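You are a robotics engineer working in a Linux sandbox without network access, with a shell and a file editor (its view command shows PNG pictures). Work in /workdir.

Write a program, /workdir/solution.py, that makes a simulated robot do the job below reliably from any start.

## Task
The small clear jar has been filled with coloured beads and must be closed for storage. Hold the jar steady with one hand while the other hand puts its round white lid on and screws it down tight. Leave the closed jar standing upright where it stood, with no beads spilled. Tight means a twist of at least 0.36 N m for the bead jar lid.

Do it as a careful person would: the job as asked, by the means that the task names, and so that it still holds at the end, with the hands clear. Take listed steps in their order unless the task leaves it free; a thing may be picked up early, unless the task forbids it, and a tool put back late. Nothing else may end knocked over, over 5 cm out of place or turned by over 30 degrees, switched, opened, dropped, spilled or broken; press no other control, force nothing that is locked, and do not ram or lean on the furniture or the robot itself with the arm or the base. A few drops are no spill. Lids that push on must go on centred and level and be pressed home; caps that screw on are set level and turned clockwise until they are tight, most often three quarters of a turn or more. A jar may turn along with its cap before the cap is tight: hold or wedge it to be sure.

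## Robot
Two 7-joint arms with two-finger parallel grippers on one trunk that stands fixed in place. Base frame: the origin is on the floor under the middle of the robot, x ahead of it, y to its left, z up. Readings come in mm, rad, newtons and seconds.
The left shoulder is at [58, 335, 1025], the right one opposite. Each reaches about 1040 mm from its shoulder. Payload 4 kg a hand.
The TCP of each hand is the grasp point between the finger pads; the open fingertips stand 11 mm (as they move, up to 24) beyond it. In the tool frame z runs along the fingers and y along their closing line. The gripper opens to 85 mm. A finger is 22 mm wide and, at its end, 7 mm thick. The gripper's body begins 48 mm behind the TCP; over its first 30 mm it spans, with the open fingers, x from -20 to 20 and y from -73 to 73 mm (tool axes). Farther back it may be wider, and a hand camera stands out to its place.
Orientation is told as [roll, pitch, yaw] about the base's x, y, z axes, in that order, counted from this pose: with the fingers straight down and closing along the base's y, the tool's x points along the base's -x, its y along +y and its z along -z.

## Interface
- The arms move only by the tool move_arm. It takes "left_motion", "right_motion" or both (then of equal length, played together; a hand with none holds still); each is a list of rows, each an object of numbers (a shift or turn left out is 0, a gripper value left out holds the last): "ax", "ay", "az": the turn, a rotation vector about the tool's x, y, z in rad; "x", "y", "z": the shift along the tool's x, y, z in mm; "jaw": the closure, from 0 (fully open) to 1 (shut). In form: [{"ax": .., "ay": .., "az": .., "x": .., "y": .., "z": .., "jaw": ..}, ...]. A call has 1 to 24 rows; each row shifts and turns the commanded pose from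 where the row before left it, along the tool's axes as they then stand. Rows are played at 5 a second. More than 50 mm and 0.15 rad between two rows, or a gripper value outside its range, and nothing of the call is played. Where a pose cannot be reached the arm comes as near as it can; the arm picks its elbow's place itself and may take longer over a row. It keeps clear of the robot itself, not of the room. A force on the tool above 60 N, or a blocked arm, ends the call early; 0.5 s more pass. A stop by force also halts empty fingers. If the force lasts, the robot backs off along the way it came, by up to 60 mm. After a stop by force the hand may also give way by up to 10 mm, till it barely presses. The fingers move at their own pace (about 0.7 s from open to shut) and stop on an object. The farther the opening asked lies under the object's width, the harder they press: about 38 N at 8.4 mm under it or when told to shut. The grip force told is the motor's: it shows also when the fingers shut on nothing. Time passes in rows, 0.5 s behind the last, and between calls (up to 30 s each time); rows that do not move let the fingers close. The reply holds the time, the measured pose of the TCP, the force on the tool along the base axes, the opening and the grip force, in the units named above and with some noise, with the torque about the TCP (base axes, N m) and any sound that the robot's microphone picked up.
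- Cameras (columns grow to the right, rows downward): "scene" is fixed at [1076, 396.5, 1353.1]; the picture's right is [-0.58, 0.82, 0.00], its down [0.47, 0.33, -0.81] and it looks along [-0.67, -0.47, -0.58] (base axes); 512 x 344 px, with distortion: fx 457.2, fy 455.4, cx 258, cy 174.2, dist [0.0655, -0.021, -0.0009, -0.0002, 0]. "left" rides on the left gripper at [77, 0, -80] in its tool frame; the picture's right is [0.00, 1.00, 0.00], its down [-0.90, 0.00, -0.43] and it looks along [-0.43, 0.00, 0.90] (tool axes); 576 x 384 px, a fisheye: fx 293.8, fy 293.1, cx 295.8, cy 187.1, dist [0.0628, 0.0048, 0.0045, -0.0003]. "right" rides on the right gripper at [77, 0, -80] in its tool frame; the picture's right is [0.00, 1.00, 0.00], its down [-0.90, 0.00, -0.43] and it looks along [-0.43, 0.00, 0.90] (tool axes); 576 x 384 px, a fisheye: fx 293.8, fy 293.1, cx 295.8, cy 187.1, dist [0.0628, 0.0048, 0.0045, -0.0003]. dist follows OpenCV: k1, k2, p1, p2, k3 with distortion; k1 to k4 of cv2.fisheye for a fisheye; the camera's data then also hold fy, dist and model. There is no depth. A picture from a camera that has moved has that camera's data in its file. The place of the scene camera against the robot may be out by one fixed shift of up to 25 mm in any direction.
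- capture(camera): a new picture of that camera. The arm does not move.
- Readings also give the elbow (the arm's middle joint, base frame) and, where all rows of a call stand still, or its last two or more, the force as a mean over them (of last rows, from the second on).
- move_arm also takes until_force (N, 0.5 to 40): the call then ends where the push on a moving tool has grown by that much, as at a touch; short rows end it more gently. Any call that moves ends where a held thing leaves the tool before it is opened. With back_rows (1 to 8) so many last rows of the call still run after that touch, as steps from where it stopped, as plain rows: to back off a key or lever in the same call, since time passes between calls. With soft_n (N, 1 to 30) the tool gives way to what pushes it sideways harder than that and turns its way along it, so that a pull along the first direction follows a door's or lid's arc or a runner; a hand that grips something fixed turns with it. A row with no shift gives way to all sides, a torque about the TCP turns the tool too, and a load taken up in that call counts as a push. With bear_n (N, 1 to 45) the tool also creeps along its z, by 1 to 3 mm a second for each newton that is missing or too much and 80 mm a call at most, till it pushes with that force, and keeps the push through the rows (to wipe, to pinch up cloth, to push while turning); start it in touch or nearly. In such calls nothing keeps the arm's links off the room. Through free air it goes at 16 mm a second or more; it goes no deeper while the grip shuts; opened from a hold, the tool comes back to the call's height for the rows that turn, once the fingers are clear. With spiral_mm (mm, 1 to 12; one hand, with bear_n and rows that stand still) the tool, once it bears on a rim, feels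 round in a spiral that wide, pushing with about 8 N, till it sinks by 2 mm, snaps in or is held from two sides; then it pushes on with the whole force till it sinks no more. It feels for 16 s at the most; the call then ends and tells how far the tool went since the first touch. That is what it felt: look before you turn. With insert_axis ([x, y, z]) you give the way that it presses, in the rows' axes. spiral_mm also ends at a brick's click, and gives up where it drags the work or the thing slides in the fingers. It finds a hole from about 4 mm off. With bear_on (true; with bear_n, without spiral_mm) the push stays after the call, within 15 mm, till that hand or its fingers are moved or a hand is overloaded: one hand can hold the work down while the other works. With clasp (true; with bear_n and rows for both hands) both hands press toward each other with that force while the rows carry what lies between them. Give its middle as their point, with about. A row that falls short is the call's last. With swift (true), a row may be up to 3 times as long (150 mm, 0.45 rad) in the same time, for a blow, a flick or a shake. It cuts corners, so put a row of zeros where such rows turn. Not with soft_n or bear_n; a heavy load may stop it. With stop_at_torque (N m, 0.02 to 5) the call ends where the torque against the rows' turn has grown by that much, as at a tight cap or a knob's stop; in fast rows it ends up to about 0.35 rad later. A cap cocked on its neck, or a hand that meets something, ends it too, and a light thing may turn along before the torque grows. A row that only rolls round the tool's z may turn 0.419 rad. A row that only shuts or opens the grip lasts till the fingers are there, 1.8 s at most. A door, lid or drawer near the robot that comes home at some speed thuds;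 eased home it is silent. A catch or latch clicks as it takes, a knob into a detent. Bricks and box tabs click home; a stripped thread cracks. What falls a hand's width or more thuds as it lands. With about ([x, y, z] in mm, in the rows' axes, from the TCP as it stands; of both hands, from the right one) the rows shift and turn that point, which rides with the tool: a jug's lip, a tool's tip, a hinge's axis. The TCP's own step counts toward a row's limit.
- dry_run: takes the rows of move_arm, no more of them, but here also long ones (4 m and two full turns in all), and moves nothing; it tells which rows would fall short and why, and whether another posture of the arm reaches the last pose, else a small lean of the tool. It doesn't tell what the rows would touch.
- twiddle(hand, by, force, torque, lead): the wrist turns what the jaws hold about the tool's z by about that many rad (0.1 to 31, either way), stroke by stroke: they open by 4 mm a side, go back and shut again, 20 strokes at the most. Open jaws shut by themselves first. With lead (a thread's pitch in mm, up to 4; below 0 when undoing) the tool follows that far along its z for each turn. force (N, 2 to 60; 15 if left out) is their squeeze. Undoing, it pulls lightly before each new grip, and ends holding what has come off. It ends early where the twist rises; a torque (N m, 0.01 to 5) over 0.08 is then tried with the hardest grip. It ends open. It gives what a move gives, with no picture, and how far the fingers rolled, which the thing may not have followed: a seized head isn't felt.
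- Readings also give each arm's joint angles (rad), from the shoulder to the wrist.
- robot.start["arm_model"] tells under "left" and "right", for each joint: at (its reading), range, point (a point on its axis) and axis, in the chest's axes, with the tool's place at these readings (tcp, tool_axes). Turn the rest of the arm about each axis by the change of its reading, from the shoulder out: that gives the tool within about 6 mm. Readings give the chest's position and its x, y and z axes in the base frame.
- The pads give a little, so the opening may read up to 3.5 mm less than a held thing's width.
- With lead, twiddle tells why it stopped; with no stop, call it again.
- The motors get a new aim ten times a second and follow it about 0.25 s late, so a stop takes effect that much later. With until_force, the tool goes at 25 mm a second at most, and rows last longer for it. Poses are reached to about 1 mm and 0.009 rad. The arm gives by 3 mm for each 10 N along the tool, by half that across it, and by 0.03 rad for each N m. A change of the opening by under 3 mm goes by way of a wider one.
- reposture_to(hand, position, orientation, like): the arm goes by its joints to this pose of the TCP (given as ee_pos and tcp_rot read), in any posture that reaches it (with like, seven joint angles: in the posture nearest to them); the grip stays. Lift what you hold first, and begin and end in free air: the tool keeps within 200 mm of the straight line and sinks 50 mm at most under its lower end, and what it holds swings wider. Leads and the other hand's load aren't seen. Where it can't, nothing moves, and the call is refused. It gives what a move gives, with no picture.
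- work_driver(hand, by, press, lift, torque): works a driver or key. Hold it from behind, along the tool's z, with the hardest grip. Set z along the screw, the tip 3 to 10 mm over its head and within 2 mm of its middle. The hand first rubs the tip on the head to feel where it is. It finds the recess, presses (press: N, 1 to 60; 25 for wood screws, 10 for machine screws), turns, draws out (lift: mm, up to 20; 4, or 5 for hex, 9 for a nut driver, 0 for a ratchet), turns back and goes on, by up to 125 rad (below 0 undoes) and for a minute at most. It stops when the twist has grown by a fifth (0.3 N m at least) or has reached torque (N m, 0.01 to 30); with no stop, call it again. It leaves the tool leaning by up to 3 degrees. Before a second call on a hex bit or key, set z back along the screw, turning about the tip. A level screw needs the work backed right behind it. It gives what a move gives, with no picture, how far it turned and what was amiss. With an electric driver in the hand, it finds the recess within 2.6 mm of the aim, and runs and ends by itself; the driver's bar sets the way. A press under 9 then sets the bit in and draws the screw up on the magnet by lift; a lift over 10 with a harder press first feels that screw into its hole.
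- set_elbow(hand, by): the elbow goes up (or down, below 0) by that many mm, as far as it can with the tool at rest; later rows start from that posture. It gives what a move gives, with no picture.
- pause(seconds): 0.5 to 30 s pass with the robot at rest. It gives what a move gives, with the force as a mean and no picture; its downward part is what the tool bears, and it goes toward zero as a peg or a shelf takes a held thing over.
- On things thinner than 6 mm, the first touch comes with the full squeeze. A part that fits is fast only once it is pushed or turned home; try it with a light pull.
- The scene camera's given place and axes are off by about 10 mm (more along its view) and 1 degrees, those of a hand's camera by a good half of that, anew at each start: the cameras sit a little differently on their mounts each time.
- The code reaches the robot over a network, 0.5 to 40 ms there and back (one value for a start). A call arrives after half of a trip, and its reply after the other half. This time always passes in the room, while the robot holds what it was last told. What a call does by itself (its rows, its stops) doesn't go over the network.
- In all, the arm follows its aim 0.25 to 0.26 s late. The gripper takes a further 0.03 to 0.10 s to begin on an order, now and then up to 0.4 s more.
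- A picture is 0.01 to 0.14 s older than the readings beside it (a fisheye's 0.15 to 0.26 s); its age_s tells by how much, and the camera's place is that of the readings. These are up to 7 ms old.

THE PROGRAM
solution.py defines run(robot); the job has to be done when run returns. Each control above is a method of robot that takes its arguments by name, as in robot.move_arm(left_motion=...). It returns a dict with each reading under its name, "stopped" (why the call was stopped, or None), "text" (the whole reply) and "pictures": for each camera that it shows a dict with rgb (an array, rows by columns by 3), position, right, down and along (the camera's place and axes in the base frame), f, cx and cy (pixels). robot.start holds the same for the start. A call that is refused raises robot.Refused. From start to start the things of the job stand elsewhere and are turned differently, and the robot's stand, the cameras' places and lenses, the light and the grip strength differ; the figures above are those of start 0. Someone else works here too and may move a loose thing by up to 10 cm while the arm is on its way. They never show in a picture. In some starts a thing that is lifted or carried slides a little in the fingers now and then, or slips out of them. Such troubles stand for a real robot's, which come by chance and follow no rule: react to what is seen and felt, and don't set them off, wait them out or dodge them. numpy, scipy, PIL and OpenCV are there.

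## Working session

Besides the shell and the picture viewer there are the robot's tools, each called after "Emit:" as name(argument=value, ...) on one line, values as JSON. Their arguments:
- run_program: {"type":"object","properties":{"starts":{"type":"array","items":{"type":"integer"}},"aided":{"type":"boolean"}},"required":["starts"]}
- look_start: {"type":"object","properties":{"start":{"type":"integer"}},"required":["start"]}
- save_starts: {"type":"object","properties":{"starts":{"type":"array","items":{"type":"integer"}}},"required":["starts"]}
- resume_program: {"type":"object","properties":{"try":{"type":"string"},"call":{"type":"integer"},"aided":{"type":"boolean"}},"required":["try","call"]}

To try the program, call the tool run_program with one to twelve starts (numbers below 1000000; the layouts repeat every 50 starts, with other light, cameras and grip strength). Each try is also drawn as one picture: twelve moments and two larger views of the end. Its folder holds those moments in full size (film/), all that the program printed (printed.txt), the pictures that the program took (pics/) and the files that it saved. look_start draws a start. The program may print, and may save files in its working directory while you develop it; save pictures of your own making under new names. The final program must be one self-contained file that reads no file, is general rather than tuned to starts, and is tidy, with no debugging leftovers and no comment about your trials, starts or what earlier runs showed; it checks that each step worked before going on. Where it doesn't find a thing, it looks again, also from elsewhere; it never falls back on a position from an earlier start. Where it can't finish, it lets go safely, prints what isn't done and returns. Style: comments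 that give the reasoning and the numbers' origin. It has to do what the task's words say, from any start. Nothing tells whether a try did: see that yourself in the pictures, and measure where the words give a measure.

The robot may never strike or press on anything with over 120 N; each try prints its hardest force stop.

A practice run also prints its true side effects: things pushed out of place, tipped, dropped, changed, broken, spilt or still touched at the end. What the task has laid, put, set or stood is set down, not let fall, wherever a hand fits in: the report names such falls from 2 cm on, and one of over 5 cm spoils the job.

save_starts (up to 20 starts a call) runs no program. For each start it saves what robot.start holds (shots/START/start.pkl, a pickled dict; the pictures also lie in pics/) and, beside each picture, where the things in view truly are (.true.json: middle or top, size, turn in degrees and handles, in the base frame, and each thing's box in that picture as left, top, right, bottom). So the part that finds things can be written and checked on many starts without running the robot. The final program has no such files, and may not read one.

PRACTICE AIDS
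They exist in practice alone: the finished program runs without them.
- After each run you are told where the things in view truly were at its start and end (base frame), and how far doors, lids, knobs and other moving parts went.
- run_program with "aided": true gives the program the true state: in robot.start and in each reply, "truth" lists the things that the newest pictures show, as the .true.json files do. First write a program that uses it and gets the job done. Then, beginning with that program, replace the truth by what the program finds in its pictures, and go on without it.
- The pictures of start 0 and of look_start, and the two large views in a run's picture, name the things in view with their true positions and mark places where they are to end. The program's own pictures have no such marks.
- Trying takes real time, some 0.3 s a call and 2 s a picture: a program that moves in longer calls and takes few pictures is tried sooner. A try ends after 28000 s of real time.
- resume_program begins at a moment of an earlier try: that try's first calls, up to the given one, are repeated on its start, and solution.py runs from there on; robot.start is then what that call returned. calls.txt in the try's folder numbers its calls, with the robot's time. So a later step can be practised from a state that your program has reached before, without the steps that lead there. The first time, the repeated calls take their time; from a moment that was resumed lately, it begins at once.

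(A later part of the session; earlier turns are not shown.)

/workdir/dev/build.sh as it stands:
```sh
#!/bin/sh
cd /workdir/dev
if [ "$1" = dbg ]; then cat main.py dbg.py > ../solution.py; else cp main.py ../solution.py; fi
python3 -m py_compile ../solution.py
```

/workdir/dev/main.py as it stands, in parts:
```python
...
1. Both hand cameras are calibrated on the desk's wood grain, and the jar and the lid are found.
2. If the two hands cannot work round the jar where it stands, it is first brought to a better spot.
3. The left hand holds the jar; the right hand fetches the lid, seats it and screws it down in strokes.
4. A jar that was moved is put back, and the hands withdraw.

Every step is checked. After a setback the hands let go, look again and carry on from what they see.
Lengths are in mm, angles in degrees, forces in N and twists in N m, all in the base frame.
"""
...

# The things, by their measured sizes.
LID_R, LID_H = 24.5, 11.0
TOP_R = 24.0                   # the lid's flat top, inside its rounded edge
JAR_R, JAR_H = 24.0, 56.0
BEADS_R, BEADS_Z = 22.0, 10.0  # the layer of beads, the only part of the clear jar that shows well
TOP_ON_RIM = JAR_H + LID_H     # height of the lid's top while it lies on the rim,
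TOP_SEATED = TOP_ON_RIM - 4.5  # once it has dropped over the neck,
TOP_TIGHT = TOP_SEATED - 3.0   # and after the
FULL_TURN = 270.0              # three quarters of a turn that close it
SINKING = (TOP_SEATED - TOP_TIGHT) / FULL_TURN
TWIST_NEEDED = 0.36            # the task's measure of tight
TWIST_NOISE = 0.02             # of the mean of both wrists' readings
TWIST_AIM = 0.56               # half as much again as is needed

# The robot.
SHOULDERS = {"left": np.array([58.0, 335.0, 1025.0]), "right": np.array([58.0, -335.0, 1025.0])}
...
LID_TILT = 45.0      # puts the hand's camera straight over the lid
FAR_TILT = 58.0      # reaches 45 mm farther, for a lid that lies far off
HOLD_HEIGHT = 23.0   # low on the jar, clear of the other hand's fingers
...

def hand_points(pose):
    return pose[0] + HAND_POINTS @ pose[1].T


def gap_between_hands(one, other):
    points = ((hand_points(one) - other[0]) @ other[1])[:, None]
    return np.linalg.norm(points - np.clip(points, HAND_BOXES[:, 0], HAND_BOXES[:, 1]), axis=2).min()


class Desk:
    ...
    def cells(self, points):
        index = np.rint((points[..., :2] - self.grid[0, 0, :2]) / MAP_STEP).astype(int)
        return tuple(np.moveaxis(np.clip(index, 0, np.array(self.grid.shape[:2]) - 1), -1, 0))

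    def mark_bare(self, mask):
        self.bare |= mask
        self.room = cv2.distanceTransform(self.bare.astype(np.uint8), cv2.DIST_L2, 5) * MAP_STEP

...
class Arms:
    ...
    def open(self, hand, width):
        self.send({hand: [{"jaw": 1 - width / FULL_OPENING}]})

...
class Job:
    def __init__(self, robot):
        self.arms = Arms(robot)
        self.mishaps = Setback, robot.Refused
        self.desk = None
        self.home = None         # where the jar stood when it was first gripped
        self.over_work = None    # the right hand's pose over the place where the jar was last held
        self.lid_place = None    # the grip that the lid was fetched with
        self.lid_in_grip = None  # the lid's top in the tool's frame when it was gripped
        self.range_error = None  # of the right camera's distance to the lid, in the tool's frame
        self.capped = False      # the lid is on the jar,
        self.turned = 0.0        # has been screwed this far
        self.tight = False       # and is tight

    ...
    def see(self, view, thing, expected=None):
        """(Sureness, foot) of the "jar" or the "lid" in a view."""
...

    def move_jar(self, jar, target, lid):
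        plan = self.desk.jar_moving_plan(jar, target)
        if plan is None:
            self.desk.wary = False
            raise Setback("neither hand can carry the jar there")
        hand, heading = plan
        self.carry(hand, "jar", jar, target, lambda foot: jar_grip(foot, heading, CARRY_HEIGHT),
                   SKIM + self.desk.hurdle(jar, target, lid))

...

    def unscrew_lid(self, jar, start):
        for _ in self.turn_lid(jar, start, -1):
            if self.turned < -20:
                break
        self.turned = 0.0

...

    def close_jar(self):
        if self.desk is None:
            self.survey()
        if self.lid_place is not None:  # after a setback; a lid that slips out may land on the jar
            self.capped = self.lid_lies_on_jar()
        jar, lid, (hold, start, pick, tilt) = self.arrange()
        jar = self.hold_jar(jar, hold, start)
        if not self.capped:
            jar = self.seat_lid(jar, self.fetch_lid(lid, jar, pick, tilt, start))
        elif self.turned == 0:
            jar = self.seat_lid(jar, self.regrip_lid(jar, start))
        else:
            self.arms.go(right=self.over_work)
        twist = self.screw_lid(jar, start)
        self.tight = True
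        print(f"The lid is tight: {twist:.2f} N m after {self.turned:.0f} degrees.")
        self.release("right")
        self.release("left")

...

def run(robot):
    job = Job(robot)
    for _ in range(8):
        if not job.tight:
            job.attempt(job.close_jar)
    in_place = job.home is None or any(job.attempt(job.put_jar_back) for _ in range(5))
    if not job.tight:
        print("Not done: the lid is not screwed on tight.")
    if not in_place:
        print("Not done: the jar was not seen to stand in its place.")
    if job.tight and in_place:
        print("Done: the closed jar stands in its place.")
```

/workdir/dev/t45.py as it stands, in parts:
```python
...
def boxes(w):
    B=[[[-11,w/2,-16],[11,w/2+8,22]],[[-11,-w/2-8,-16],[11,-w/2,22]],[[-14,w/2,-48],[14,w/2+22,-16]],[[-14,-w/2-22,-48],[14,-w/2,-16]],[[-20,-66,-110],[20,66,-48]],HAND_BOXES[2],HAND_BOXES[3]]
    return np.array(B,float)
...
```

```bash
cd /workdir/dev; grep shot ../runs/028_start206/trace.txt | tail -1; python3 - <<'E'
s=open('main.py').read()
def rep(a,b,n=1):
    global s
    assert s.count(a)==n,(a,s.count(a)); s=s.replace(a,b)
rep('''2. If the two hands cannot work round the jar where it stands, it is first brought to a better spot.
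''','''2. If the two hands cannot work round the jar where it stands, it is first brought to a better spot.
''')
rep('''Every step is checked. After a setback the hands let go, look again and carry on from what they see.
''','''Every step is checked. After a setback the hands let go, look again and carry on from what they see:
a lid that has slipped out is gripped anew, and first brought within reach or turned over if need be.
''')
old=s[s.index('# The things, by their measured sizes.'):s.index('# The robot.')]
rep(old,'''# The things, by their measured sizes.
LID_R, LID_H = 24.5, 11.0
TOP_R = 24.0                   # the lid's flat top, inside its rounded edge
JAR_R, JAR_H = 24.0, 56.0
BEADS_R, BEADS_Z = 22.0, 10.0  # the layer of beads, the only part of the clear jar that shows well
TOP_ON_RIM = JAR_H + LID_H     # height of the lid's top while it lies on the rim,
TOP_SEATED = TOP_ON_RIM - 4.5  # once it has dropped over the neck,
TOP_TIGHT = TOP_SEATED - 3.0   # and once it is screwed down
FULL_TURN = 270.0              # the three quarters of a turn that the task names
SINKING = (TOP_SEATED - TOP_TIGHT) / FULL_TURN  # mm a degree
TWIST_NEEDED = 0.36            # the task's measure of tight
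TWIST_NOISE = 0.02             # of the mean of both wrists' readings
TWIST_AIM = 0.56               # half as much again as is needed

''')
rep("FAR_TILT = 58.0      # reaches 45 mm farther, for a lid that lies far off","FAR_TILT = 58.0      # reaches some 40 mm farther, for a lid that lies far off")
rep('''        self.mishaps = Setback, robot.Refused
''','''        self.mishaps = Setback, robot.Refused, ValueError, cv2.error  # the last two: a fit to a blank picture
''')
rep('''def run(robot):
    job = Job(robot)
''','''def run(robot):
    """Close the jar and see to its place. The worst slip costs three attempts, so there is room for two."""
    job = Job(robot)
''')
rep('''    def move_jar(self, jar, target, lid):
''','''    def move_jar(self, jar, target, lid):
        """Carry the jar to the target, no higher than the things in its way ask for."""
''')
rep('''    def unscrew_lid(self, jar, start):
''','''    def unscrew_lid(self, jar, start):
        """Turn the lid back until it is 20 degrees past where it began, and so free of the thread."""
''')
rep('''    def close_jar(self):
''','''    def close_jar(self):
        """Do whatever is still to do, from the things as they lie now until the lid is tight."""
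''')
rep('''def hand_points(pose):
''','''def hand_points(pose):
    """The points of a hand at that pose, in the base frame."""
''')
rep('''def gap_between_hands(one, other):
''','''def gap_between_hands(one, other):
    """Least distance from one hand's points to the other hand's boxes."""
''')
rep('''        self.desk = None
        self.home = None ''','''        self.desk = None         # what the survey has shown
        self.home = None ''')
open('main.py','w').write(s)
E
awk 'length>120{print FILENAME": "FNR": "length}' main.py; python3 - <<'E'
import ast,re
src=open('/workdir/dev/main.py').read(); t=ast.parse(src)
names=[n.id for n in ast.walk(t) if isinstance(n,ast.Name) and isinstance(n.ctx,ast.Store)]+[n.name for n in ast.walk(t) if isinstance(n,(ast.FunctionDef,ast.ClassDef))]+[n.attr for n in ast.walk(t) if isinstance(n,ast.Attribute) and isinstance(n.ctx,ast.Store)]
print([n for n in set(names) if len(re.findall(r'\b'+re.escape(n)+r'\b',src))<2])
print(re.findall(r'(?i).*\b(?:truth|trial|debug|pickle|open\("[^lr]).*',src))
E
sed -n '/^class Desk/,/^# -.* moving/p' main.py; sed -n '/gripping and carrying/,/def hold_jar/p' main.py
```

```text
187 shot right jar[908.0, 57.0, 828.0] y-35.0 t0 lid[908.0, 57.0, 854.0] y27.0 t0
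[]
[]
class Desk:
    """The desk's height, its extent and where it is bare, and the choice of grips that follows."""

    def __init__(self, height, points):
        self.height = height
        self.grid = plane_grid(AREA, height, MAP_STEP)
        # The floor is wooden too, so only matched grain proves that there is desk; strays are dropped.
        counts = np.zeros(self.grid.shape[:2], np.float32)
        np.add.at(counts, self.cells(points), 1)
        points = points[cv2.boxFilter(counts, -1, (21, 21), normalize=False)[self.cells(points)] >= 10]
        self.outline = cv2.convexHull(points.astype(np.float32))
        self.front = points[:, 0].min()
        self.bare = self.grid[..., 0] < self.front
        self.room = None      # distance to the nearest clutter
        self.wary = True      # the hands are kept off the clutter
        self.lid_home = None  # where the lid was first seen

    def cells(self, points):
        index = np.rint((points[..., :2] - self.grid[0, 0, :2]) / MAP_STEP).astype(int)
        return tuple(np.moveaxis(np.clip(index, 0, np.array(self.grid.shape[:2]) - 1), -1, 0))

    def mark_bare(self, mask):
        self.bare |= mask
        self.room = cv2.distanceTransform(self.bare.astype(np.uint8), cv2.DIST_L2, 5) * MAP_STEP

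    def note_view(self, view):
        """A place is bare once any view has shown wood there."""
        self.mark_bare(cv2.GaussianBlur(view.sample(view.bare, self.grid), (0, 0), 1.5) > 0.7)

    def note_thing(self, foot):
        """The jar and the lid are no clutter: they are allowed for one by one."""
        self.mark_bare(flat(self.grid - foot) < 40)

    def hand_fits(self, pose):
        """Whether the hand keeps 8 mm from the clutter; it comes straight down, so its way does too."""
        points = hand_points(pose)
        return not self.wary or (self.room[self.cells(points[points[:, 2] < self.height + CLUTTER_H])] > 8).all()

    def hurdle(self, source, target, lid):
        """Height of what lies in the jar's straight way; a way that leads off from the lid is free."""
        way = np.linspace(source, target, 30)
        if self.room[self.cells(way)].min() < JAR_R + 4:
            return CLUTTER_H
        if lid is not None and flat(way - lid).min() < min(JAR_R + LID_R + 12, flat(source - lid) - 3):
            return LID_H
        return 0.0

    def screwing_plan(self, jar, lid):
        """Headings to hold the jar, start a stroke and pick the lid (with its tilt), or None."""
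        choices = []
        for hold, extra in itertools.product(np.arange(-100.0, -34.0, 5.0), (0.0, 6.0, 12.0)):
            start = hold + APART + extra + STROKE
            holder = jar_grip(jar, hold, HOLD_HEIGHT)
            first, last = (lid_grip(jar + UP * TOP_SEATED, h) for h in (start, start - STROKE))
            spare = min(spare_reach("left", holder), spare_reach("right", first, raised(first, 30), last))
            if spare > 0:
                choices.append((min(spare, 30.0) + extra / 2 - abs(hold + 65) / 10, hold, start))
        for _, hold, start in sorted(choices, reverse=True)[:12]:
            holder = jar_grip(jar, hold, HOLD_HEIGHT)
            if self.hand_fits(holder):
                pick = (start, LID_TILT) if lid is None else self.picking_plan(jar, lid, holder, start)
                if pick:
                    return hold, start, *pick
        return None

    def lid_in_reach(self, hand, lid, heading, tilt, jar):
        """Whether that hand can grip the lid on the desk that way, 10 mm clear of the jar."""
        grip = lid_grip(lid + UP * LID_H, heading, tilt)
        if spare_reach(hand, grip, raised(grip, HOVER)) < 0 or not self.hand_fits(grip):
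            return False
        points = hand_points(grip)
        return flat(points[points[:, 2] < jar[2] + JAR_H + 10] - jar).min() > JAR_R + 10

    def picking_plan(self, jar, lid, holder, start):
        """Heading and tilt to fetch the lid past the held jar, or None."""
        headings = sorted(np.arange(-20.0, 101.0, 10.0), key=lambda h: abs(h - start + 20))
        for tilt, heading in itertools.product((LID_TILT, FAR_TILT), headings):
            if not self.lid_in_reach("right", lid, heading, tilt, jar):
                continue
            grip = lid_grip(lid + UP * LID_H, heading, tilt)
            lifted, over_jar = raised(grip, JAR_H + 10), lid_grip(jar + UP * (TOP_ON_RIM + 10), start, tilt)
            way = [grip, raised(grip, HOVER)] + [between(lifted, over_jar, s) for s in np.linspace(0, 0.8, 5)]
            if all(gap_between_hands(pose, holder) > 15 for pose in way):
                return heading, tilt
        return None

    def lid_moving_plan(self, jar, lid):
        """Hand, heading and tilt to bring a lid that has rolled off back home, if that helps; else None."""
        if lid is None or flat(lid - self.lid_home) < 20 or not self.screwing_plan(jar, self.lid_home):
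            return None
        headings = sorted(np.arange(-70.0, 71.0, 10.0), key=abs)
        for tilt, heading, hand in itertools.product((LID_TILT, FAR_TILT), headings, HANDS):
            if all(self.lid_in_reach(hand, foot, heading, tilt, jar) for foot in (lid, self.lid_home)):
                return hand, heading, tilt
        return None

    def jar_moving_plan(self, source, target):
        """Hand and heading to carry the jar without turning it, or None."""
        choices = []
        for hand, heading in itertools.product(HANDS, np.arange(-70.0, 71.0, 10.0)):
            grips = [jar_grip(foot, heading, CARRY_HEIGHT) for foot in (source, target)]
            spare = spare_reach(hand, *grips)
            outward = source - SHOULDERS[hand]
            bend = abs(heading - np.degrees(np.arctan2(outward[1], outward[0])))
            if spare > 0 and bend < 60:
                choices.append((min(spare, 40.0) - bend / 5, hand, heading, grips))
        for _, hand, heading, grips in sorted(choices, key=lambda choice: -choice[0]):
            if all(self.hand_fits(between(*grips, s)) for s in np.linspace(0, 1, 4)):
                return hand, heading
        return None

    def work_spot(self, jar, lid):
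        """The nearest bare spot well in from the edge where the job can be done.

        Best are those with a free way there, and with room for both hands side by side at jar and lid.
        """
        def from_lid(spot):
            return np.inf if lid is None else flat(spot - lid)

        spots = [spot for spot in plane_grid(AREA, self.height, 20.0).reshape(-1, 3)
                 if cv2.pointPolygonTest(self.outline, tuple(spot[:2]), True) > 35
                 and self.room[self.cells(spot)] > 60 and from_lid(spot) > JAR_R + LID_R + 20]
        spots.sort(key=lambda spot: (from_lid(spot) < 130, flat(spot - jar) + 20 * self.hurdle(jar, spot, lid)))
        for aside, spot in itertools.product((8, 3), spots):  # the plan must also hold if the jar lands aside
            if self.jar_moving_plan(jar, spot) and all(
                    self.screwing_plan(place, lid) or self.lid_moving_plan(place, lid)
                    for place in spot + aside * np.array([[0, 0, 0], [1, 0, 0], [0, 1, 0], [0, -1, 0]])):
                return spot
        self.wary = False  # flat things count as clutter too; from now on the hands' light touch has to do
        raise Setback("there is no spot on the desk where both hands can work on the jar")


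# ---------------------------------------------------------------- moving
    # ---- gripping and carrying

    def take(self, hand, thing, foot, grip_at):
        """Come down round a thing and grip it. Returns its foot as last seen."""
        arms = self.arms
        arms.open(hand, OPENINGS[thing])
        arms.go(**{hand: raised(grip_at(foot), HOVER)})
        foot = self.see_again(hand, thing, foot)
        arms.go(**{hand: raised(grip_at(foot), HOVER - 15)})
        if arms.feel(hand, 15 - HOVER, 6.0, 5.0):
            raise Setback(f"the {hand} hand met something on its way down to the {thing}")
        if not arms.shut(hand):
            raise Setback(f"the {hand} hand has no hold on the {thing}")
        if thing == "jar" and self.home is None:
            self.home = foot
        return foot

    def release(self, hand):
        """Open the hand, take it straight up clear of the jar and back to its rest."""
        arms = self.arms
        arms.open(hand, 66.0)
        rise = self.desk.height + CARRY_HEIGHT + HOVER - arms.height(hand)
        if rise > 0:
            arms.go(step=20.0, **{hand: raised(arms.aim[hand], rise)})
        arms.go(**{hand: mirrored(hand, REST)})
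        arms.open(hand, FULL_OPENING)
        arms.settle(hand)

    def carry(self, hand, thing, source, target, grip_at, lift):
        """Carry a thing that high over the desk, gently for the beads' sake, and set it down by touch."""
        arms = self.arms
        self.take(hand, thing, source, grip_at)
        arms.go(step=4.0, **{hand: raised(arms.aim[hand], lift)})
        arms.go(step=15.0, **{hand: raised(grip_at(target), lift)})
        if not arms.set_down(hand, lift):
            raise Setback(f"the {thing} was not felt to land")
        self.release(hand)

    def move_jar(self, jar, target, lid):
        """Carry the jar to the target, no higher than the things in its way ask for."""
        plan = self.desk.jar_moving_plan(jar, target)
        if plan is None:
            self.desk.wary = False
            raise Setback("neither hand can carry the jar there")
        hand, heading = plan
        self.carry(hand, "jar", jar, target, lambda foot: jar_grip(foot, heading, CARRY_HEIGHT),
                   SKIM + self.desk.hurdle(jar, target, lid))

    def arrange(self):
        """Find the things and move them until the job can be done; returns their feet and its plan."""
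        desk = self.desk
        for _ in range(3):
            jar, lid = self.find()
            desk.lid_home = lid if desk.lid_home is None else desk.lid_home
            if plan := desk.screwing_plan(jar, lid):
                return jar, lid, plan
            if plan := desk.lid_moving_plan(jar, lid):
                hand, heading, tilt = plan
                self.carry(hand, "lid", lid, desk.lid_home, lambda foot: lid_grip(foot + UP * LID_H, heading, tilt),
                           JAR_H + 10)
            else:
                self.move_jar(jar, desk.work_spot(jar, lid), lid)
        raise Setback("the jar and the lid do not lie where both hands can work on them")

    def hold_jar(self, jar, hold, start):
```

```bash
cd /workdir/dev; python3 - <<'E'
s=open('main.py').read()
def rep(a,b,n=1):
    global s
    assert s.count(a)==n,(a,s.count(a)); s=s.replace(a,b)
rep('''        """Headings to hold the jar, start a stroke and pick the lid (with its tilt), or None."""
''','''        """Headings to hold the jar, start a stroke and pick the lid (with its tilt), or None.

        Best are reach to spare, extra room between the hands, and a holder in the middle of its range.
        """
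''')
rep('''        """Hand and heading to carry the jar without turning it, or None."""
''','''        """Hand and heading to carry the jar without turning it, or None; a straight wrist is best."""
''')
rep('''    def cells(self, points):
''','''    def cells(self, points):
        """Indices of the map's cells under the points."""
''')
rep('''    def mark_bare(self, mask):
''','''    def mark_bare(self, mask):
        """Add to the bare part of the map."""
''')
open('main.py','w').write(s)
E
awk 'length>120{print FILENAME": "FNR": "length}' main.py; cd ..; sh dev/build.sh; cmp dev/main.py solution.py && wc -l solution.py
```

```text
1060 solution.py
```

Emit:
run_program(starts=[30,31,32,33,34,35,36,37,38,39])

```text
start 30: the program ran to its end; ended at 246 s after 165 calls; force stops 0; side effects: none; picture: runs/029_start30/film.png
truly, at the start (base frame, mm): bead jar middle [853.0, 149.0, 828.0], turned 168.0 degrees
truly, at the end (base frame, mm): bead jar middle [854.0, 149.0, 828.0], turned 154.0 degrees; bead jar lid middle [854.0, 149.0, 854.0], turned 16.0 degrees
truly, parts that move: stamping press lid turns from 0 (shut) to 181 (open) degrees: 181 at the start, 181 to 181 on the way, 181 at the end
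The lid is tight: 0.49 N m after 272 degrees.
Done: the closed jar stands in its place.

start 31: the program ran to its end; ended at 207 s after 149 calls; force stops 0; side effects: none; picture: runs/029_start31/film.png
truly, at the start (base frame, mm): bead jar middle [733.0, 129.0, 828.0], turned 156.0 degrees; bead jar lid middle [770.0, -40.0, 805.0], turned -90.0 degrees
truly, at the end (base frame, mm): bead jar middle [730.0, 130.0, 828.0], turned 147.0 degrees; bead jar lid middle [730.0, 130.0, 854.0], turned 27.0 degrees; cleaning cloth middle [805.0, -674.0, 803.0], its own corners [[696.0, -577.0, 803.0], [705.0, -772.0, 803.0], [901.0, -764.0, 806.0], [893.0, -570.0, 803.0]], 100% lying open
truly, parts that move: stamping press lid turns from 0 (shut) to 181 (open) degrees: 181 at the start, 181 to 181 on the way, 181 at the end
The lid is tight: 0.60 N m after 274 degrees.
Done: the closed jar stands in its place.

start 32: the program ran to its end; ended at 211 s after 158 calls; force stops 0; side effects: none; picture: runs/029_start32/film.png
truly, at the start (base frame, mm): bead jar middle [758.0, 7.0, 828.0], turned -106.0 degrees
truly, at the end (base frame, mm): bead jar middle [755.0, 7.0, 828.0], turned -107.0 degrees; bead jar lid middle [755.0, 7.0, 854.0], turned 27.0 degrees
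truly, parts that move: stamping press lid turns from 0 (shut) to 181 (open) degrees: 181 at the start, 181 to 181 on the way, 181 at the end
The lid is tight: 0.61 N m after 265 degrees.
Done: the closed jar stands in its place.

start 33: the program ran to its end; ended at 189 s after 128 calls; force stops 0; side effects: none; picture: runs/029_start33/film.png
truly, at the start (base frame, mm): bead jar middle [744.0, 218.0, 828.0], turned -9.0 degrees
truly, at the end (base frame, mm): bead jar middle [743.0, 217.0, 828.0], turned -9.0 degrees; bead jar lid middle [743.0, 217.0, 854.0], turned 32.0 degrees
truly, parts that move: stamping press lid turns from 0 (shut) to 181 (open) degrees: 181 at the start, 181 to 181 on the way, 181 at the end
The lid is tight: 0.58 N m after 266 degrees.
Done: the closed jar stands in its place.

start 34: the program ran to its end; ended at 240 s after 163 calls; force stops 0; side effects: none; picture: runs/029_start34/film.png
truly, at the start (base frame, mm): bead jar middle [835.0, 29.0, 828.0], turned -72.0 degrees; bead jar lid middle [770.0, -90.0, 805.0], turned -90.0 degrees
truly, at the end (base frame, mm): bead jar middle [836.0, 27.0, 828.0], turned -75.0 degrees; bead jar lid middle [836.0, 27.0, 854.0], turned 27.0 degrees; grey ink pad lid middle [929.0, -122.0, 820.0], turned 2.0 degrees; grey ink pad middle [929.0, -122.0, 814.0], turned 2.0 degrees
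truly, parts that move: stamping press lid turns from 0 (shut) to 181 (open) degrees: 181 at the start, 181 to 181 on the way, 181 at the end
The lid is tight: 0.56 N m after 267 degrees.
Done: the closed jar stands in its place.

start 35: the program ran to its end; ended at 267 s after 188 calls; force stops 0; side effects: none; picture: runs/029_start35/film.png
truly, at the start (base frame, mm): bead jar middle [819.0, -161.0, 828.0], turned -128.0 degrees
truly, at the end (base frame, mm): bead jar middle [818.0, -161.0, 828.0], turned -129.0 degrees; bead jar lid middle [818.0, -161.0, 854.0], turned 32.0 degrees
truly, parts that move: stamping press lid turns from 0 (shut) to 181 (open) degrees: 181 at the start, 181 to 181 on the way, 181 at the end
The lid is tight: 0.58 N m after 267 degrees.
Done: the closed jar stands in its place.

start 36: the program ran to its end; ended at 194 s after 135 calls; force stops 0; side effects: none; picture: runs/029_start36/film.png
truly, at the start (base frame, mm): bead jar middle [752.0, 53.0, 828.0], turned 107.0 degrees; bead jar lid middle [820.0, -140.0, 805.0], turned -90.0 degrees
truly, at the end (base frame, mm): bead jar middle [752.0, 54.0, 828.0], turned 101.0 degrees; bead jar lid middle [752.0, 54.0, 854.0], turned 23.0 degrees
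truly, parts that move: stamping press lid turns from 0 (shut) to 181 (open) degrees: 181 at the start, 181 to 181 on the way, 181 at the end
The lid is tight: 0.59 N m after 271 degrees.
Done: the closed jar stands in its place.

start 37: the program ran to its end; ended at 195 s after 134 calls; force stops 0; side effects: none; picture: runs/029_start37/film.png
truly, at the start (base frame, mm): bead jar middle [760.0, -22.0, 828.0], turned -135.0 degrees
truly, at the end (base frame, mm): bead jar middle [759.0, -21.0, 828.0], turned -137.0 degrees; bead jar lid middle [759.0, -21.0, 854.0], turned 25.0 degrees
truly, parts that move: stamping press lid turns from 0 (shut) to 181 (open) degrees: 181 at the start, 181 to 181 on the way, 181 at the end
The lid is tight: 0.56 N m after 268 degrees.
Done: the closed jar stands in its place.

start 38: the program ran to its end; ended at 245 s after 162 calls; force stops 0; side effects: none; picture: runs/029_start38/film.png
truly, at the start (base frame, mm): bead jar middle [785.0, -180.0, 828.0], turned 138.0 degrees
truly, at the end (base frame, mm): bead jar middle [783.0, -181.0, 828.0], turned 135.0 degrees; bead jar lid middle [783.0, -181.0, 854.0], turned 31.0 degrees; grey ink pad lid middle [929.0, -122.0, 820.0], turned 2.0 degrees; grey ink pad middle [929.0, -122.0, 814.0], turned 2.0 degrees
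truly, parts that move: stamping press lid turns from 0 (shut) to 181 (open) degrees: 181 at the start, 181 to 181 on the way, 181 at the end
The lid is tight: 0.58 N m after 263 degrees.
Done: the closed jar stands in its place.

start 39: the program ran to its end; ended at 183 s after 122 calls; force stops 0; side effects: none; picture: runs/029_start39/film.png
truly, at the start (base frame, mm): bead jar middle [814.0, -34.0, 828.0], turned -154.0 degrees
truly, at the end (base frame, mm): bead jar middle [812.0, -35.0, 828.0], turned -154.0 degrees; bead jar lid middle [812.0, -35.0, 854.0], turned 33.0 degrees
truly, parts that move: stamping press lid turns from 0 (shut) to 181 (open) degrees: 181 at the start, 181 to 181 on the way, 181 at the end
The lid is tight: 0.56 N m after 264 degrees.
Done: the closed jar stands in its place.
```

View /workdir/runs/029_start30/film.png

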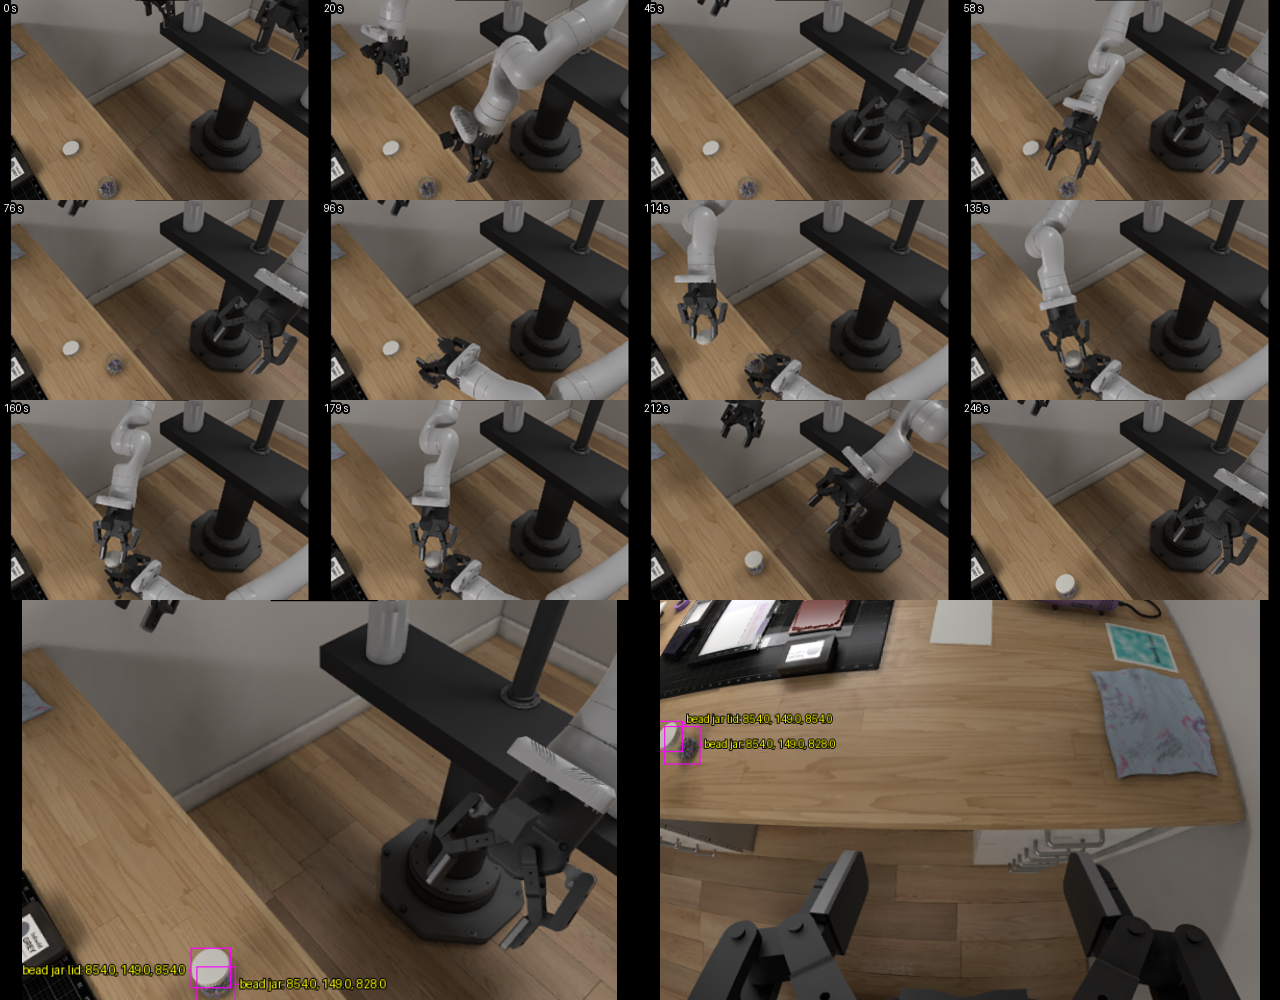

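Emit:
run_program(starts=[40,41,42,43,44,45,46,47,48,49])

```text
start 40: the program ran to its end; ended at 183 s after 127 calls; force stops 0; side effects: none; picture: runs/030_start40/film.png
truly, at the start (base frame, mm): bead jar middle [717.0, 52.0, 828.0], turned -98.0 degrees
truly, at the end (base frame, mm): bead jar middle [716.0, 52.0, 828.0], turned -100.0 degrees; bead jar lid middle [716.0, 52.0, 854.0], turned 34.0 degrees; grey ink pad lid middle [929.0, -172.0, 820.0], turned 2.0 degrees; grey ink pad middle [929.0, -172.0, 814.0], turned 2.0 degrees
truly, parts that move: stamping press lid turns from 0 (shut) to 181 (open) degrees: 181 at the start, 181 to 181 on the way, 181 at the end
The lid is tight: 0.59 N m after 265 degrees.
Done: the closed jar stands in its place.

start 41: the program ran to its end; ended at 187 s after 128 calls; force stops 0; side effects: none; picture: runs/030_start41/film.png
truly, at the start (base frame, mm): bead jar middle [775.0, -59.0, 828.0], turned -75.0 degrees
truly, at the end (base frame, mm): bead jar middle [775.0, -59.0, 828.0], turned -75.0 degrees; bead jar lid middle [775.0, -59.0, 854.0], turned 24.0 degrees
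truly, parts that move: stamping press lid turns from 0 (shut) to 181 (open) degrees: 181 at the start, 181 to 181 on the way, 181 at the end
The lid is tight: 0.60 N m after 266 degrees.
Done: the closed jar stands in its place.

start 42: the program ran to its end; ended at 284 s after 208 calls; force stops 0; side effects: none; picture: runs/030_start42/film.png
truly, at the start (base frame, mm): bead jar middle [845.0, -226.0, 828.0], turned 18.0 degrees; bead jar lid middle [820.0, -140.0, 805.0], turned -90.0 degrees
truly, at the end (base frame, mm): bead jar middle [848.0, -227.0, 828.0], turned 20.0 degrees; bead jar lid middle [848.0, -227.0, 854.0], turned 26.0 degrees
truly, parts that move: stamping press lid turns from 0 (shut) to 181 (open) degrees: 181 at the start, 181 to 181 on the way, 181 at the end
The lid is tight: 0.58 N m after 265 degrees.
Done: the closed jar stands in its place.

start 43: the program ran to its end; ended at 190 s after 134 calls; force stops 0; side effects: none; picture: runs/030_start43/film.png
truly, at the start (base frame, mm): bead jar middle [771.0, 47.0, 828.0], turned -67.0 degrees
truly, at the end (base frame, mm): bead jar middle [773.0, 48.0, 828.0], turned -73.0 degrees; bead jar lid middle [773.0, 48.0, 854.0], turned 28.0 degrees; grey ink pad lid middle [929.0, -172.0, 820.0], turned 2.0 degrees; grey ink pad middle [929.0, -172.0, 814.0], turned 2.0 degrees
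truly, parts that move: stamping press lid turns from 0 (shut) to 181 (open) degrees: 181 at the start, 181 to 181 on the way, 181 at the end
The lid is tight: 0.48 N m after 269 degrees.
Done: the closed jar stands in its place.

start 44: the program ran to its end; ended at 186 s after 123 calls; force stops 0; side effects: none; picture: runs/030_start44/film.png
truly, at the start (base frame, mm): bead jar middle [721.0, 169.0, 828.0], turned 140.0 degrees; bead jar lid middle [820.0, -90.0, 805.0], turned -90.0 degrees
truly, at the end (base frame, mm): bead jar middle [720.0, 169.0, 828.0], turned 141.0 degrees; bead jar lid middle [720.0, 169.0, 854.0], turned 33.0 degrees
truly, parts that move: stamping press lid turns from 0 (shut) to 181 (open) degrees: 181 at the start, 181 to 181 on the way, 181 at the end
The lid is tight: 0.62 N m after 265 degrees.
Done: the closed jar stands in its place.

start 45: the program ran to its end; ended at 194 s after 134 calls; force stops 0; side effects: none; picture: runs/030_start45/film.png
truly, at the start (base frame, mm): bead jar middle [792.0, 94.0, 828.0], turned -164.0 degrees
truly, at the end (base frame, mm): bead jar middle [791.0, 93.0, 828.0], turned -164.0 degrees; bead jar lid middle [791.0, 93.0, 854.0], turned 28.0 degrees
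truly, parts that move: stamping press lid turns from 0 (shut) to 181 (open) degrees: 181 at the start, 181 to 181 on the way, 181 at the end
The lid is tight: 0.60 N m after 265 degrees.
Done: the closed jar stands in its place.

start 46: the program ran to its end; ended at 299 s after 227 calls; force stops 0; side effects: none; picture: runs/030_start46/film.png
truly, at the start (base frame, mm): bead jar middle [830.0, 130.0, 828.0], turned 67.0 degrees
truly, at the end (base frame, mm): bead jar middle [830.0, 131.0, 828.0], turned 70.0 degrees; bead jar lid middle [830.0, 131.0, 854.0], turned 28.0 degrees
truly, parts that move: stamping press lid turns from 0 (shut) to 181 (open) degrees: 181 at the start, 181 to 181 on the way, 181 at the end
The lid is tight: 0.56 N m after 264 degrees.
Done: the closed jar stands in its place.

start 47: the program ran to its end; ended at 251 s after 165 calls; force stops 0; side effects: none; picture: runs/030_start47/film.png
truly, at the start (base frame, mm): bead jar middle [779.0, -190.0, 828.0], turned -26.0 degrees; bead jar lid middle [770.0, -90.0, 805.0], turned -90.0 degrees
truly, at the end (base frame, mm): bead jar middle [781.0, -190.0, 828.0], turned -25.0 degrees; bead jar lid middle [781.0, -190.0, 854.0], turned 27.0 degrees; grey ink pad lid middle [929.0, -122.0, 820.0], turned 2.0 degrees; grey ink pad middle [929.0, -122.0, 814.0], turned 2.0 degrees
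truly, parts that move: stamping press lid turns from 0 (shut) to 181 (open) degrees: 181 at the start, 181 to 181 on the way, 181 at the end
The lid is tight: 0.58 N m after 267 degrees.
Done: the closed jar stands in its place.

start 48: the program ran to its end; ended at 258 s after 179 calls; force stops 0; side effects: none; picture: runs/030_start48/film.png
truly, at the start (base frame, mm): bead jar middle [714.0, -177.0, 828.0], turned 152.0 degrees
truly, at the end (base frame, mm): bead jar middle [716.0, -177.0, 828.0], turned 153.0 degrees; bead jar lid middle [716.0, -177.0, 854.0], turned 33.0 degrees
truly, parts that move: stamping press lid turns from 0 (shut) to 181 (open) degrees: 181 at the start, 181 to 181 on the way, 181 at the end
The lid is tight: 0.58 N m after 264 degrees.
Done: the closed jar stands in its place.

start 49: the program ran to its end; ended at 248 s after 167 calls; force stops 0; side effects: none; picture: runs/030_start49/film.png
truly, at the start (base frame, mm): bead jar middle [879.0, 179.0, 828.0], turned 73.0 degrees
truly, at the end (base frame, mm): bead jar middle [880.0, 178.0, 828.0], turned 73.0 degrees; bead jar lid middle [880.0, 178.0, 854.0], turned 27.0 degrees
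truly, parts that move: stamping press lid turns from 0 (shut) to 181 (open) degrees: 181 at the start, 181 to 181 on the way, 181 at the end
The lid is tight: 0.58 N m after 265 degrees.
Done: the closed jar stands in its place.
```

View /workdir/runs/030_start46/film.png

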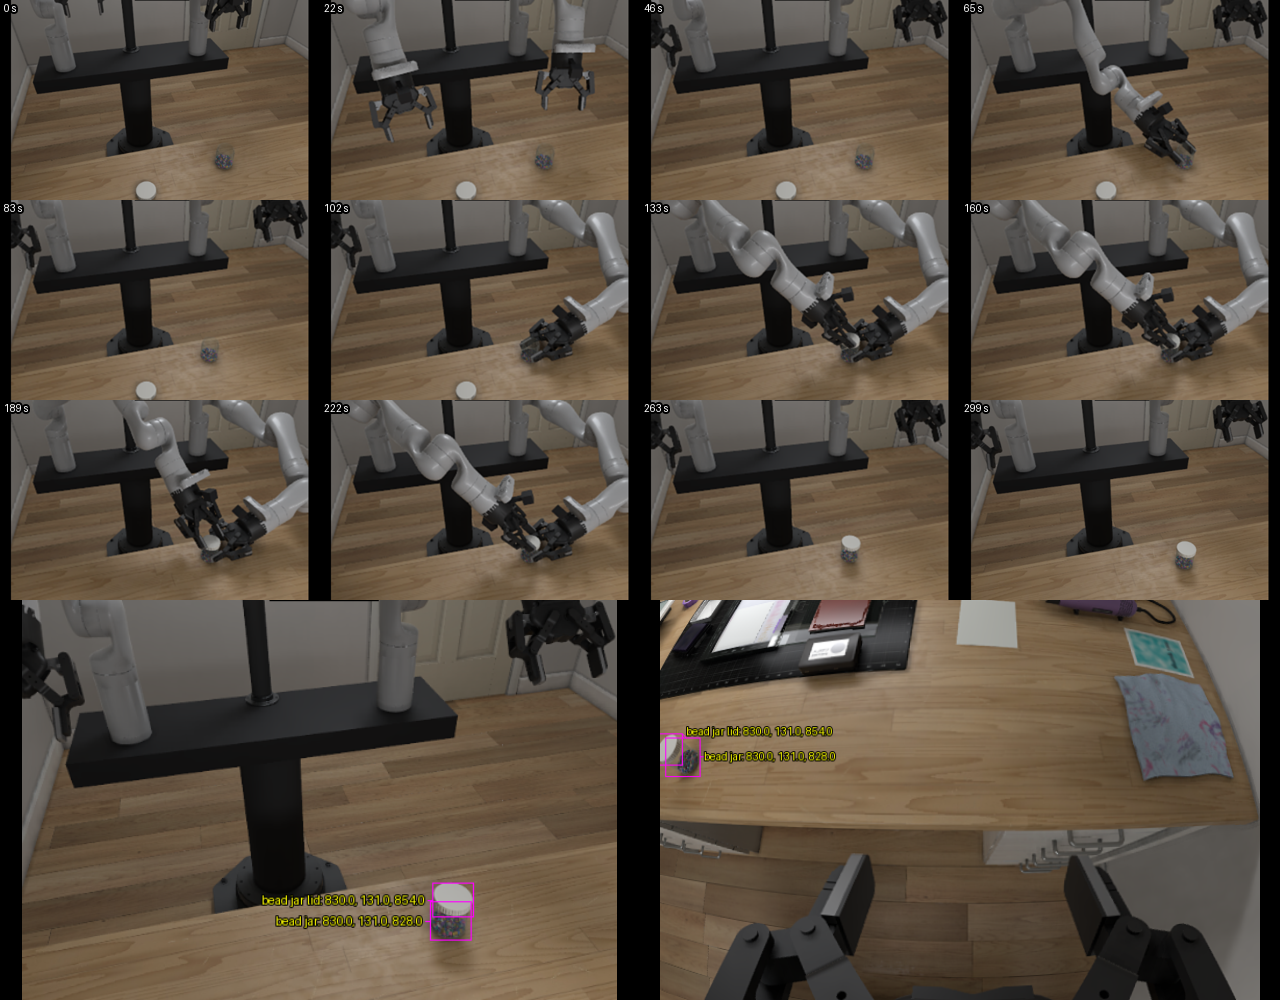

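Emit:
run_program(starts=[80,81,82,83,84,85,86,87,88,89,90,91])

```text
start 80: the program ran to its end; ended at 243 s after 164 calls; force stops 0; side effects: none; picture: runs/031_start80/film.png
truly, at the start (base frame, mm): bead jar middle [853.0, 149.0, 828.0], turned 168.0 degrees
truly, at the end (base frame, mm): bead jar middle [854.0, 150.0, 828.0], turned 169.0 degrees; bead jar lid middle [854.0, 150.0, 854.0], turned 36.0 degrees
truly, parts that move: stamping press lid turns from 0 (shut) to 181 (open) degrees: 181 at the start, 181 to 181 on the way, 181 at the end
The lid is tight: 0.58 N m after 263 degrees.
Done: the closed jar stands in its place.

start 81: the program ran to its end; ended at 197 s after 141 calls; force stops 0; side effects: none; picture: runs/031_start81/film.png
truly, at the start (base frame, mm): bead jar middle [733.0, 129.0, 828.0], turned 156.0 degrees; bead jar lid middle [770.0, -40.0, 805.0], turned -90.0 degrees
truly, at the end (base frame, mm): bead jar middle [734.0, 131.0, 828.0], turned 146.0 degrees; bead jar lid middle [734.0, 131.0, 854.0], turned 28.0 degrees; cleaning cloth middle [805.0, -674.0, 803.0], its own corners [[696.0, -577.0, 803.0], [705.0, -772.0, 803.0], [901.0, -764.0, 806.0], [893.0, -570.0, 803.0]], 100% lying open
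truly, parts that move: stamping press lid turns from 0 (shut) to 181 (open) degrees: 181 at the start, 181 to 181 on the way, 181 at the end
The lid is tight: 0.56 N m after 276 degrees.
Done: the closed jar stands in its place.

start 82: the program ran to its end; ended at 189 s after 131 calls; force stops 0; side effects: none; picture: runs/031_start82/film.png
truly, at the start (base frame, mm): bead jar middle [758.0, 7.0, 828.0], turned -106.0 degrees; bead jar lid middle [820.0, -90.0, 805.0], turned -90.0 degrees
truly, at the end (base frame, mm): bead jar middle [756.0, 8.0, 828.0], turned -112.0 degrees; bead jar lid middle [756.0, 8.0, 854.0], turned 25.0 degrees
truly, parts that move: stamping press lid turns from 0 (shut) to 181 (open) degrees: 181 at the start, 181 to 181 on the way, 181 at the end
The lid is tight: 0.52 N m after 268 degrees.
Done: the closed jar stands in its place.

start 83: the program ran to its end; ended at 198 s after 134 calls; force stops 0; side effects: none; picture: runs/031_start83/film.png
truly, at the start (base frame, mm): bead jar middle [744.0, 218.0, 828.0], turned -8.0 degrees
truly, at the end (base frame, mm): bead jar middle [743.0, 219.0, 828.0], turned -13.0 degrees; bead jar lid middle [743.0, 219.0, 854.0], turned 27.0 degrees
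truly, parts that move: stamping press lid turns from 0 (shut) to 181 (open) degrees: 181 at the start, 181 to 181 on the way, 181 at the end
The lid is tight: 0.58 N m after 269 degrees.
Done: the closed jar stands in its place.

start 84: the program ran to its end; ended at 270 s after 190 calls; force stops 0; side effects: none; picture: runs/031_start84/film.png
truly, at the start (base frame, mm): bead jar middle [835.0, 29.0, 828.0], turned -72.0 degrees
truly, at the end (base frame, mm): bead jar middle [839.0, 28.0, 828.0], turned -80.0 degrees; bead jar lid middle [839.0, 28.0, 854.0], turned 19.0 degrees; grey ink pad lid middle [929.0, -122.0, 820.0], turned 2.0 degrees; grey ink pad middle [929.0, -122.0, 814.0], turned 2.0 degrees
truly, parts that move: stamping press lid turns from 0 (shut) to 181 (open) degrees: 181 at the start, 181 to 181 on the way, 181 at the end
The lid is tight: 0.59 N m after 274 degrees.
Setback: the jar is no longer where it was seen
Done: the closed jar stands in its place.

start 85: the program ran to its end; ended at 252 s after 172 calls; force stops 0; side effects: none; picture: runs/031_start85/film.png
truly, at the start (base frame, mm): bead jar middle [819.0, -161.0, 828.0], turned -128.0 degrees
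truly, at the end (base frame, mm): bead jar middle [819.0, -163.0, 828.0], turned -147.0 degrees; bead jar lid middle [819.0, -163.0, 854.0], turned 17.0 degrees
truly, parts that move: stamping press lid turns from 0 (shut) to 181 (open) degrees: 181 at the start, 181 to 181 on the way, 181 at the end
The lid is tight: 0.49 N m after 280 degrees.
Done: the closed jar stands in its place.

start 86: the program ran to its end; ended at 181 s after 124 calls; force stops 0; side effects: none; picture: runs/031_start86/film.png
truly, at the start (base frame, mm): bead jar middle [752.0, 53.0, 828.0], turned 107.0 degrees
truly, at the end (base frame, mm): bead jar middle [750.0, 54.0, 828.0], turned 98.0 degrees; bead jar lid middle [750.0, 54.0, 854.0], turned 18.0 degrees
truly, parts that move: stamping press lid turns from 0 (shut) to 181 (open) degrees: 181 at the start, 181 to 181 on the way, 181 at the end
The lid is tight: 0.58 N m after 272 degrees.
Done: the closed jar stands in its place.

start 87: the program ran to its end; ended at 190 s after 129 calls; force stops 0; side effects: none; picture: runs/031_start87/film.png
truly, at the start (base frame, mm): bead jar middle [760.0, -22.0, 828.0], turned -135.0 degrees
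truly, at the end (base frame, mm): bead jar middle [760.0, -20.0, 828.0], turned -138.0 degrees; bead jar lid middle [760.0, -20.0, 854.0], turned 23.0 degrees
truly, parts that move: stamping press lid turns from 0 (shut) to 181 (open) degrees: 181 at the start, 181 to 181 on the way, 181 at the end
The lid is tight: 0.54 N m after 269 degrees.
Done: the closed jar stands in its place.

start 88: the program ran to its end; ended at 246 s after 163 calls; force stops 0; side effects: none; picture: runs/031_start88/film.png
truly, at the start (base frame, mm): bead jar middle [785.0, -180.0, 828.0], turned 138.0 degrees
truly, at the end (base frame, mm): bead jar middle [781.0, -179.0, 828.0], turned 134.0 degrees; bead jar lid middle [781.0, -179.0, 854.0], turned 30.0 degrees; grey ink pad lid middle [929.0, -122.0, 820.0], turned 2.0 degrees; grey ink pad middle [929.0, -122.0, 814.0], turned 2.0 degrees
truly, parts that move: stamping press lid turns from 0 (shut) to 181 (open) degrees: 181 at the start, 181 to 181 on the way, 181 at the end
The lid is tight: 0.59 N m after 263 degrees.
Done: the closed jar stands in its place.

start 89: the program ran to its end; ended at 188 s after 128 calls; force stops 0; side effects: none; picture: runs/031_start89/film.png
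truly, at the start (base frame, mm): bead jar middle [814.0, -34.0, 828.0], turned -154.0 degrees; bead jar lid middle [820.0, -140.0, 805.0], turned -90.0 degrees
truly, at the end (base frame, mm): bead jar middle [813.0, -35.0, 828.0], turned -153.0 degrees; bead jar lid middle [813.0, -35.0, 854.0], turned 31.0 degrees
truly, parts that move: stamping press lid turns from 0 (shut) to 181 (open) degrees: 181 at the start, 181 to 181 on the way, 181 at the end
The lid is tight: 0.61 N m after 267 degrees.
Done: the closed jar stands in its place.

start 90: the program ran to its end; ended at 192 s after 133 calls; force stops 0; side effects: none; picture: runs/031_start90/film.png
truly, at the start (base frame, mm): bead jar middle [717.0, 52.0, 828.0], turned -98.0 degrees
truly, at the end (base frame, mm): bead jar middle [717.0, 53.0, 828.0], turned -100.0 degrees; bead jar lid middle [717.0, 53.0, 854.0], turned 35.0 degrees; grey ink pad lid middle [929.0, -172.0, 820.0], turned 2.0 degrees; grey ink pad middle [929.0, -172.0, 814.0], turned 2.0 degrees
truly, parts that move: stamping press lid turns from 0 (shut) to 181 (open) degrees: 181 at the start, 181 to 181 on the way, 181 at the end
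The lid is tight: 0.58 N m after 266 degrees.
Done: the closed jar stands in its place.

start 91: the program ran to its end; ended at 283 s after 239 calls; force stops 0; side effects: none; picture: runs/031_start91/film.png
truly, at the start (base frame, mm): bead jar middle [775.0, -59.0, 828.0], turned -75.0 degrees
truly, at the end (base frame, mm): bead jar middle [771.0, -60.0, 828.0], turned -80.0 degrees; bead jar lid middle [771.0, -60.0, 854.0], turned 30.0 degrees
truly, parts that move: stamping press lid turns from 0 (shut) to 181 (open) degrees: 181 at the start, 181 to 181 on the way, 181 at the end
The lid is tight: 0.60 N m after 268 degrees.
Done: the closed jar stands in its place.
```

```bash
cd /workdir; cp solution.py dev/final_v1.py; sh dev/build.sh dbg; cat dev/seat.py
```

```text
import re,sys,numpy as np
for run in sys.argv[1:]:
    print(run)
    last=''
    for l in open(run+'/trace.txt'):
        if ' shot right' in l: last=l.split('shot right')[1].strip(); n=l.split()[0]
        if 'TOUCH' in l and ' r ' in l[:16]: F=re.search(r'F \[.*?\]',l)[0]
        if '>> see_lid_in_hand' in l:
            a=re.findall(r'array\((\[.*?\])',l); 
            print(' ',n,last.replace('.0',''),'| exp',a[0],'saw',a[2],np.degrees(eval(a[3])[:2]).round(0),sh[-2:])
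        if l.startswith('      fit'): sh=(sh if 'sh' in dir() else [])[-2:]+[l.split()[-1]]
        if l.startswith('##') or '>> hold_jar' in l or '>> seat_lid' in l or 'lies_on' in l: print(' ',l.strip()[:170])
```

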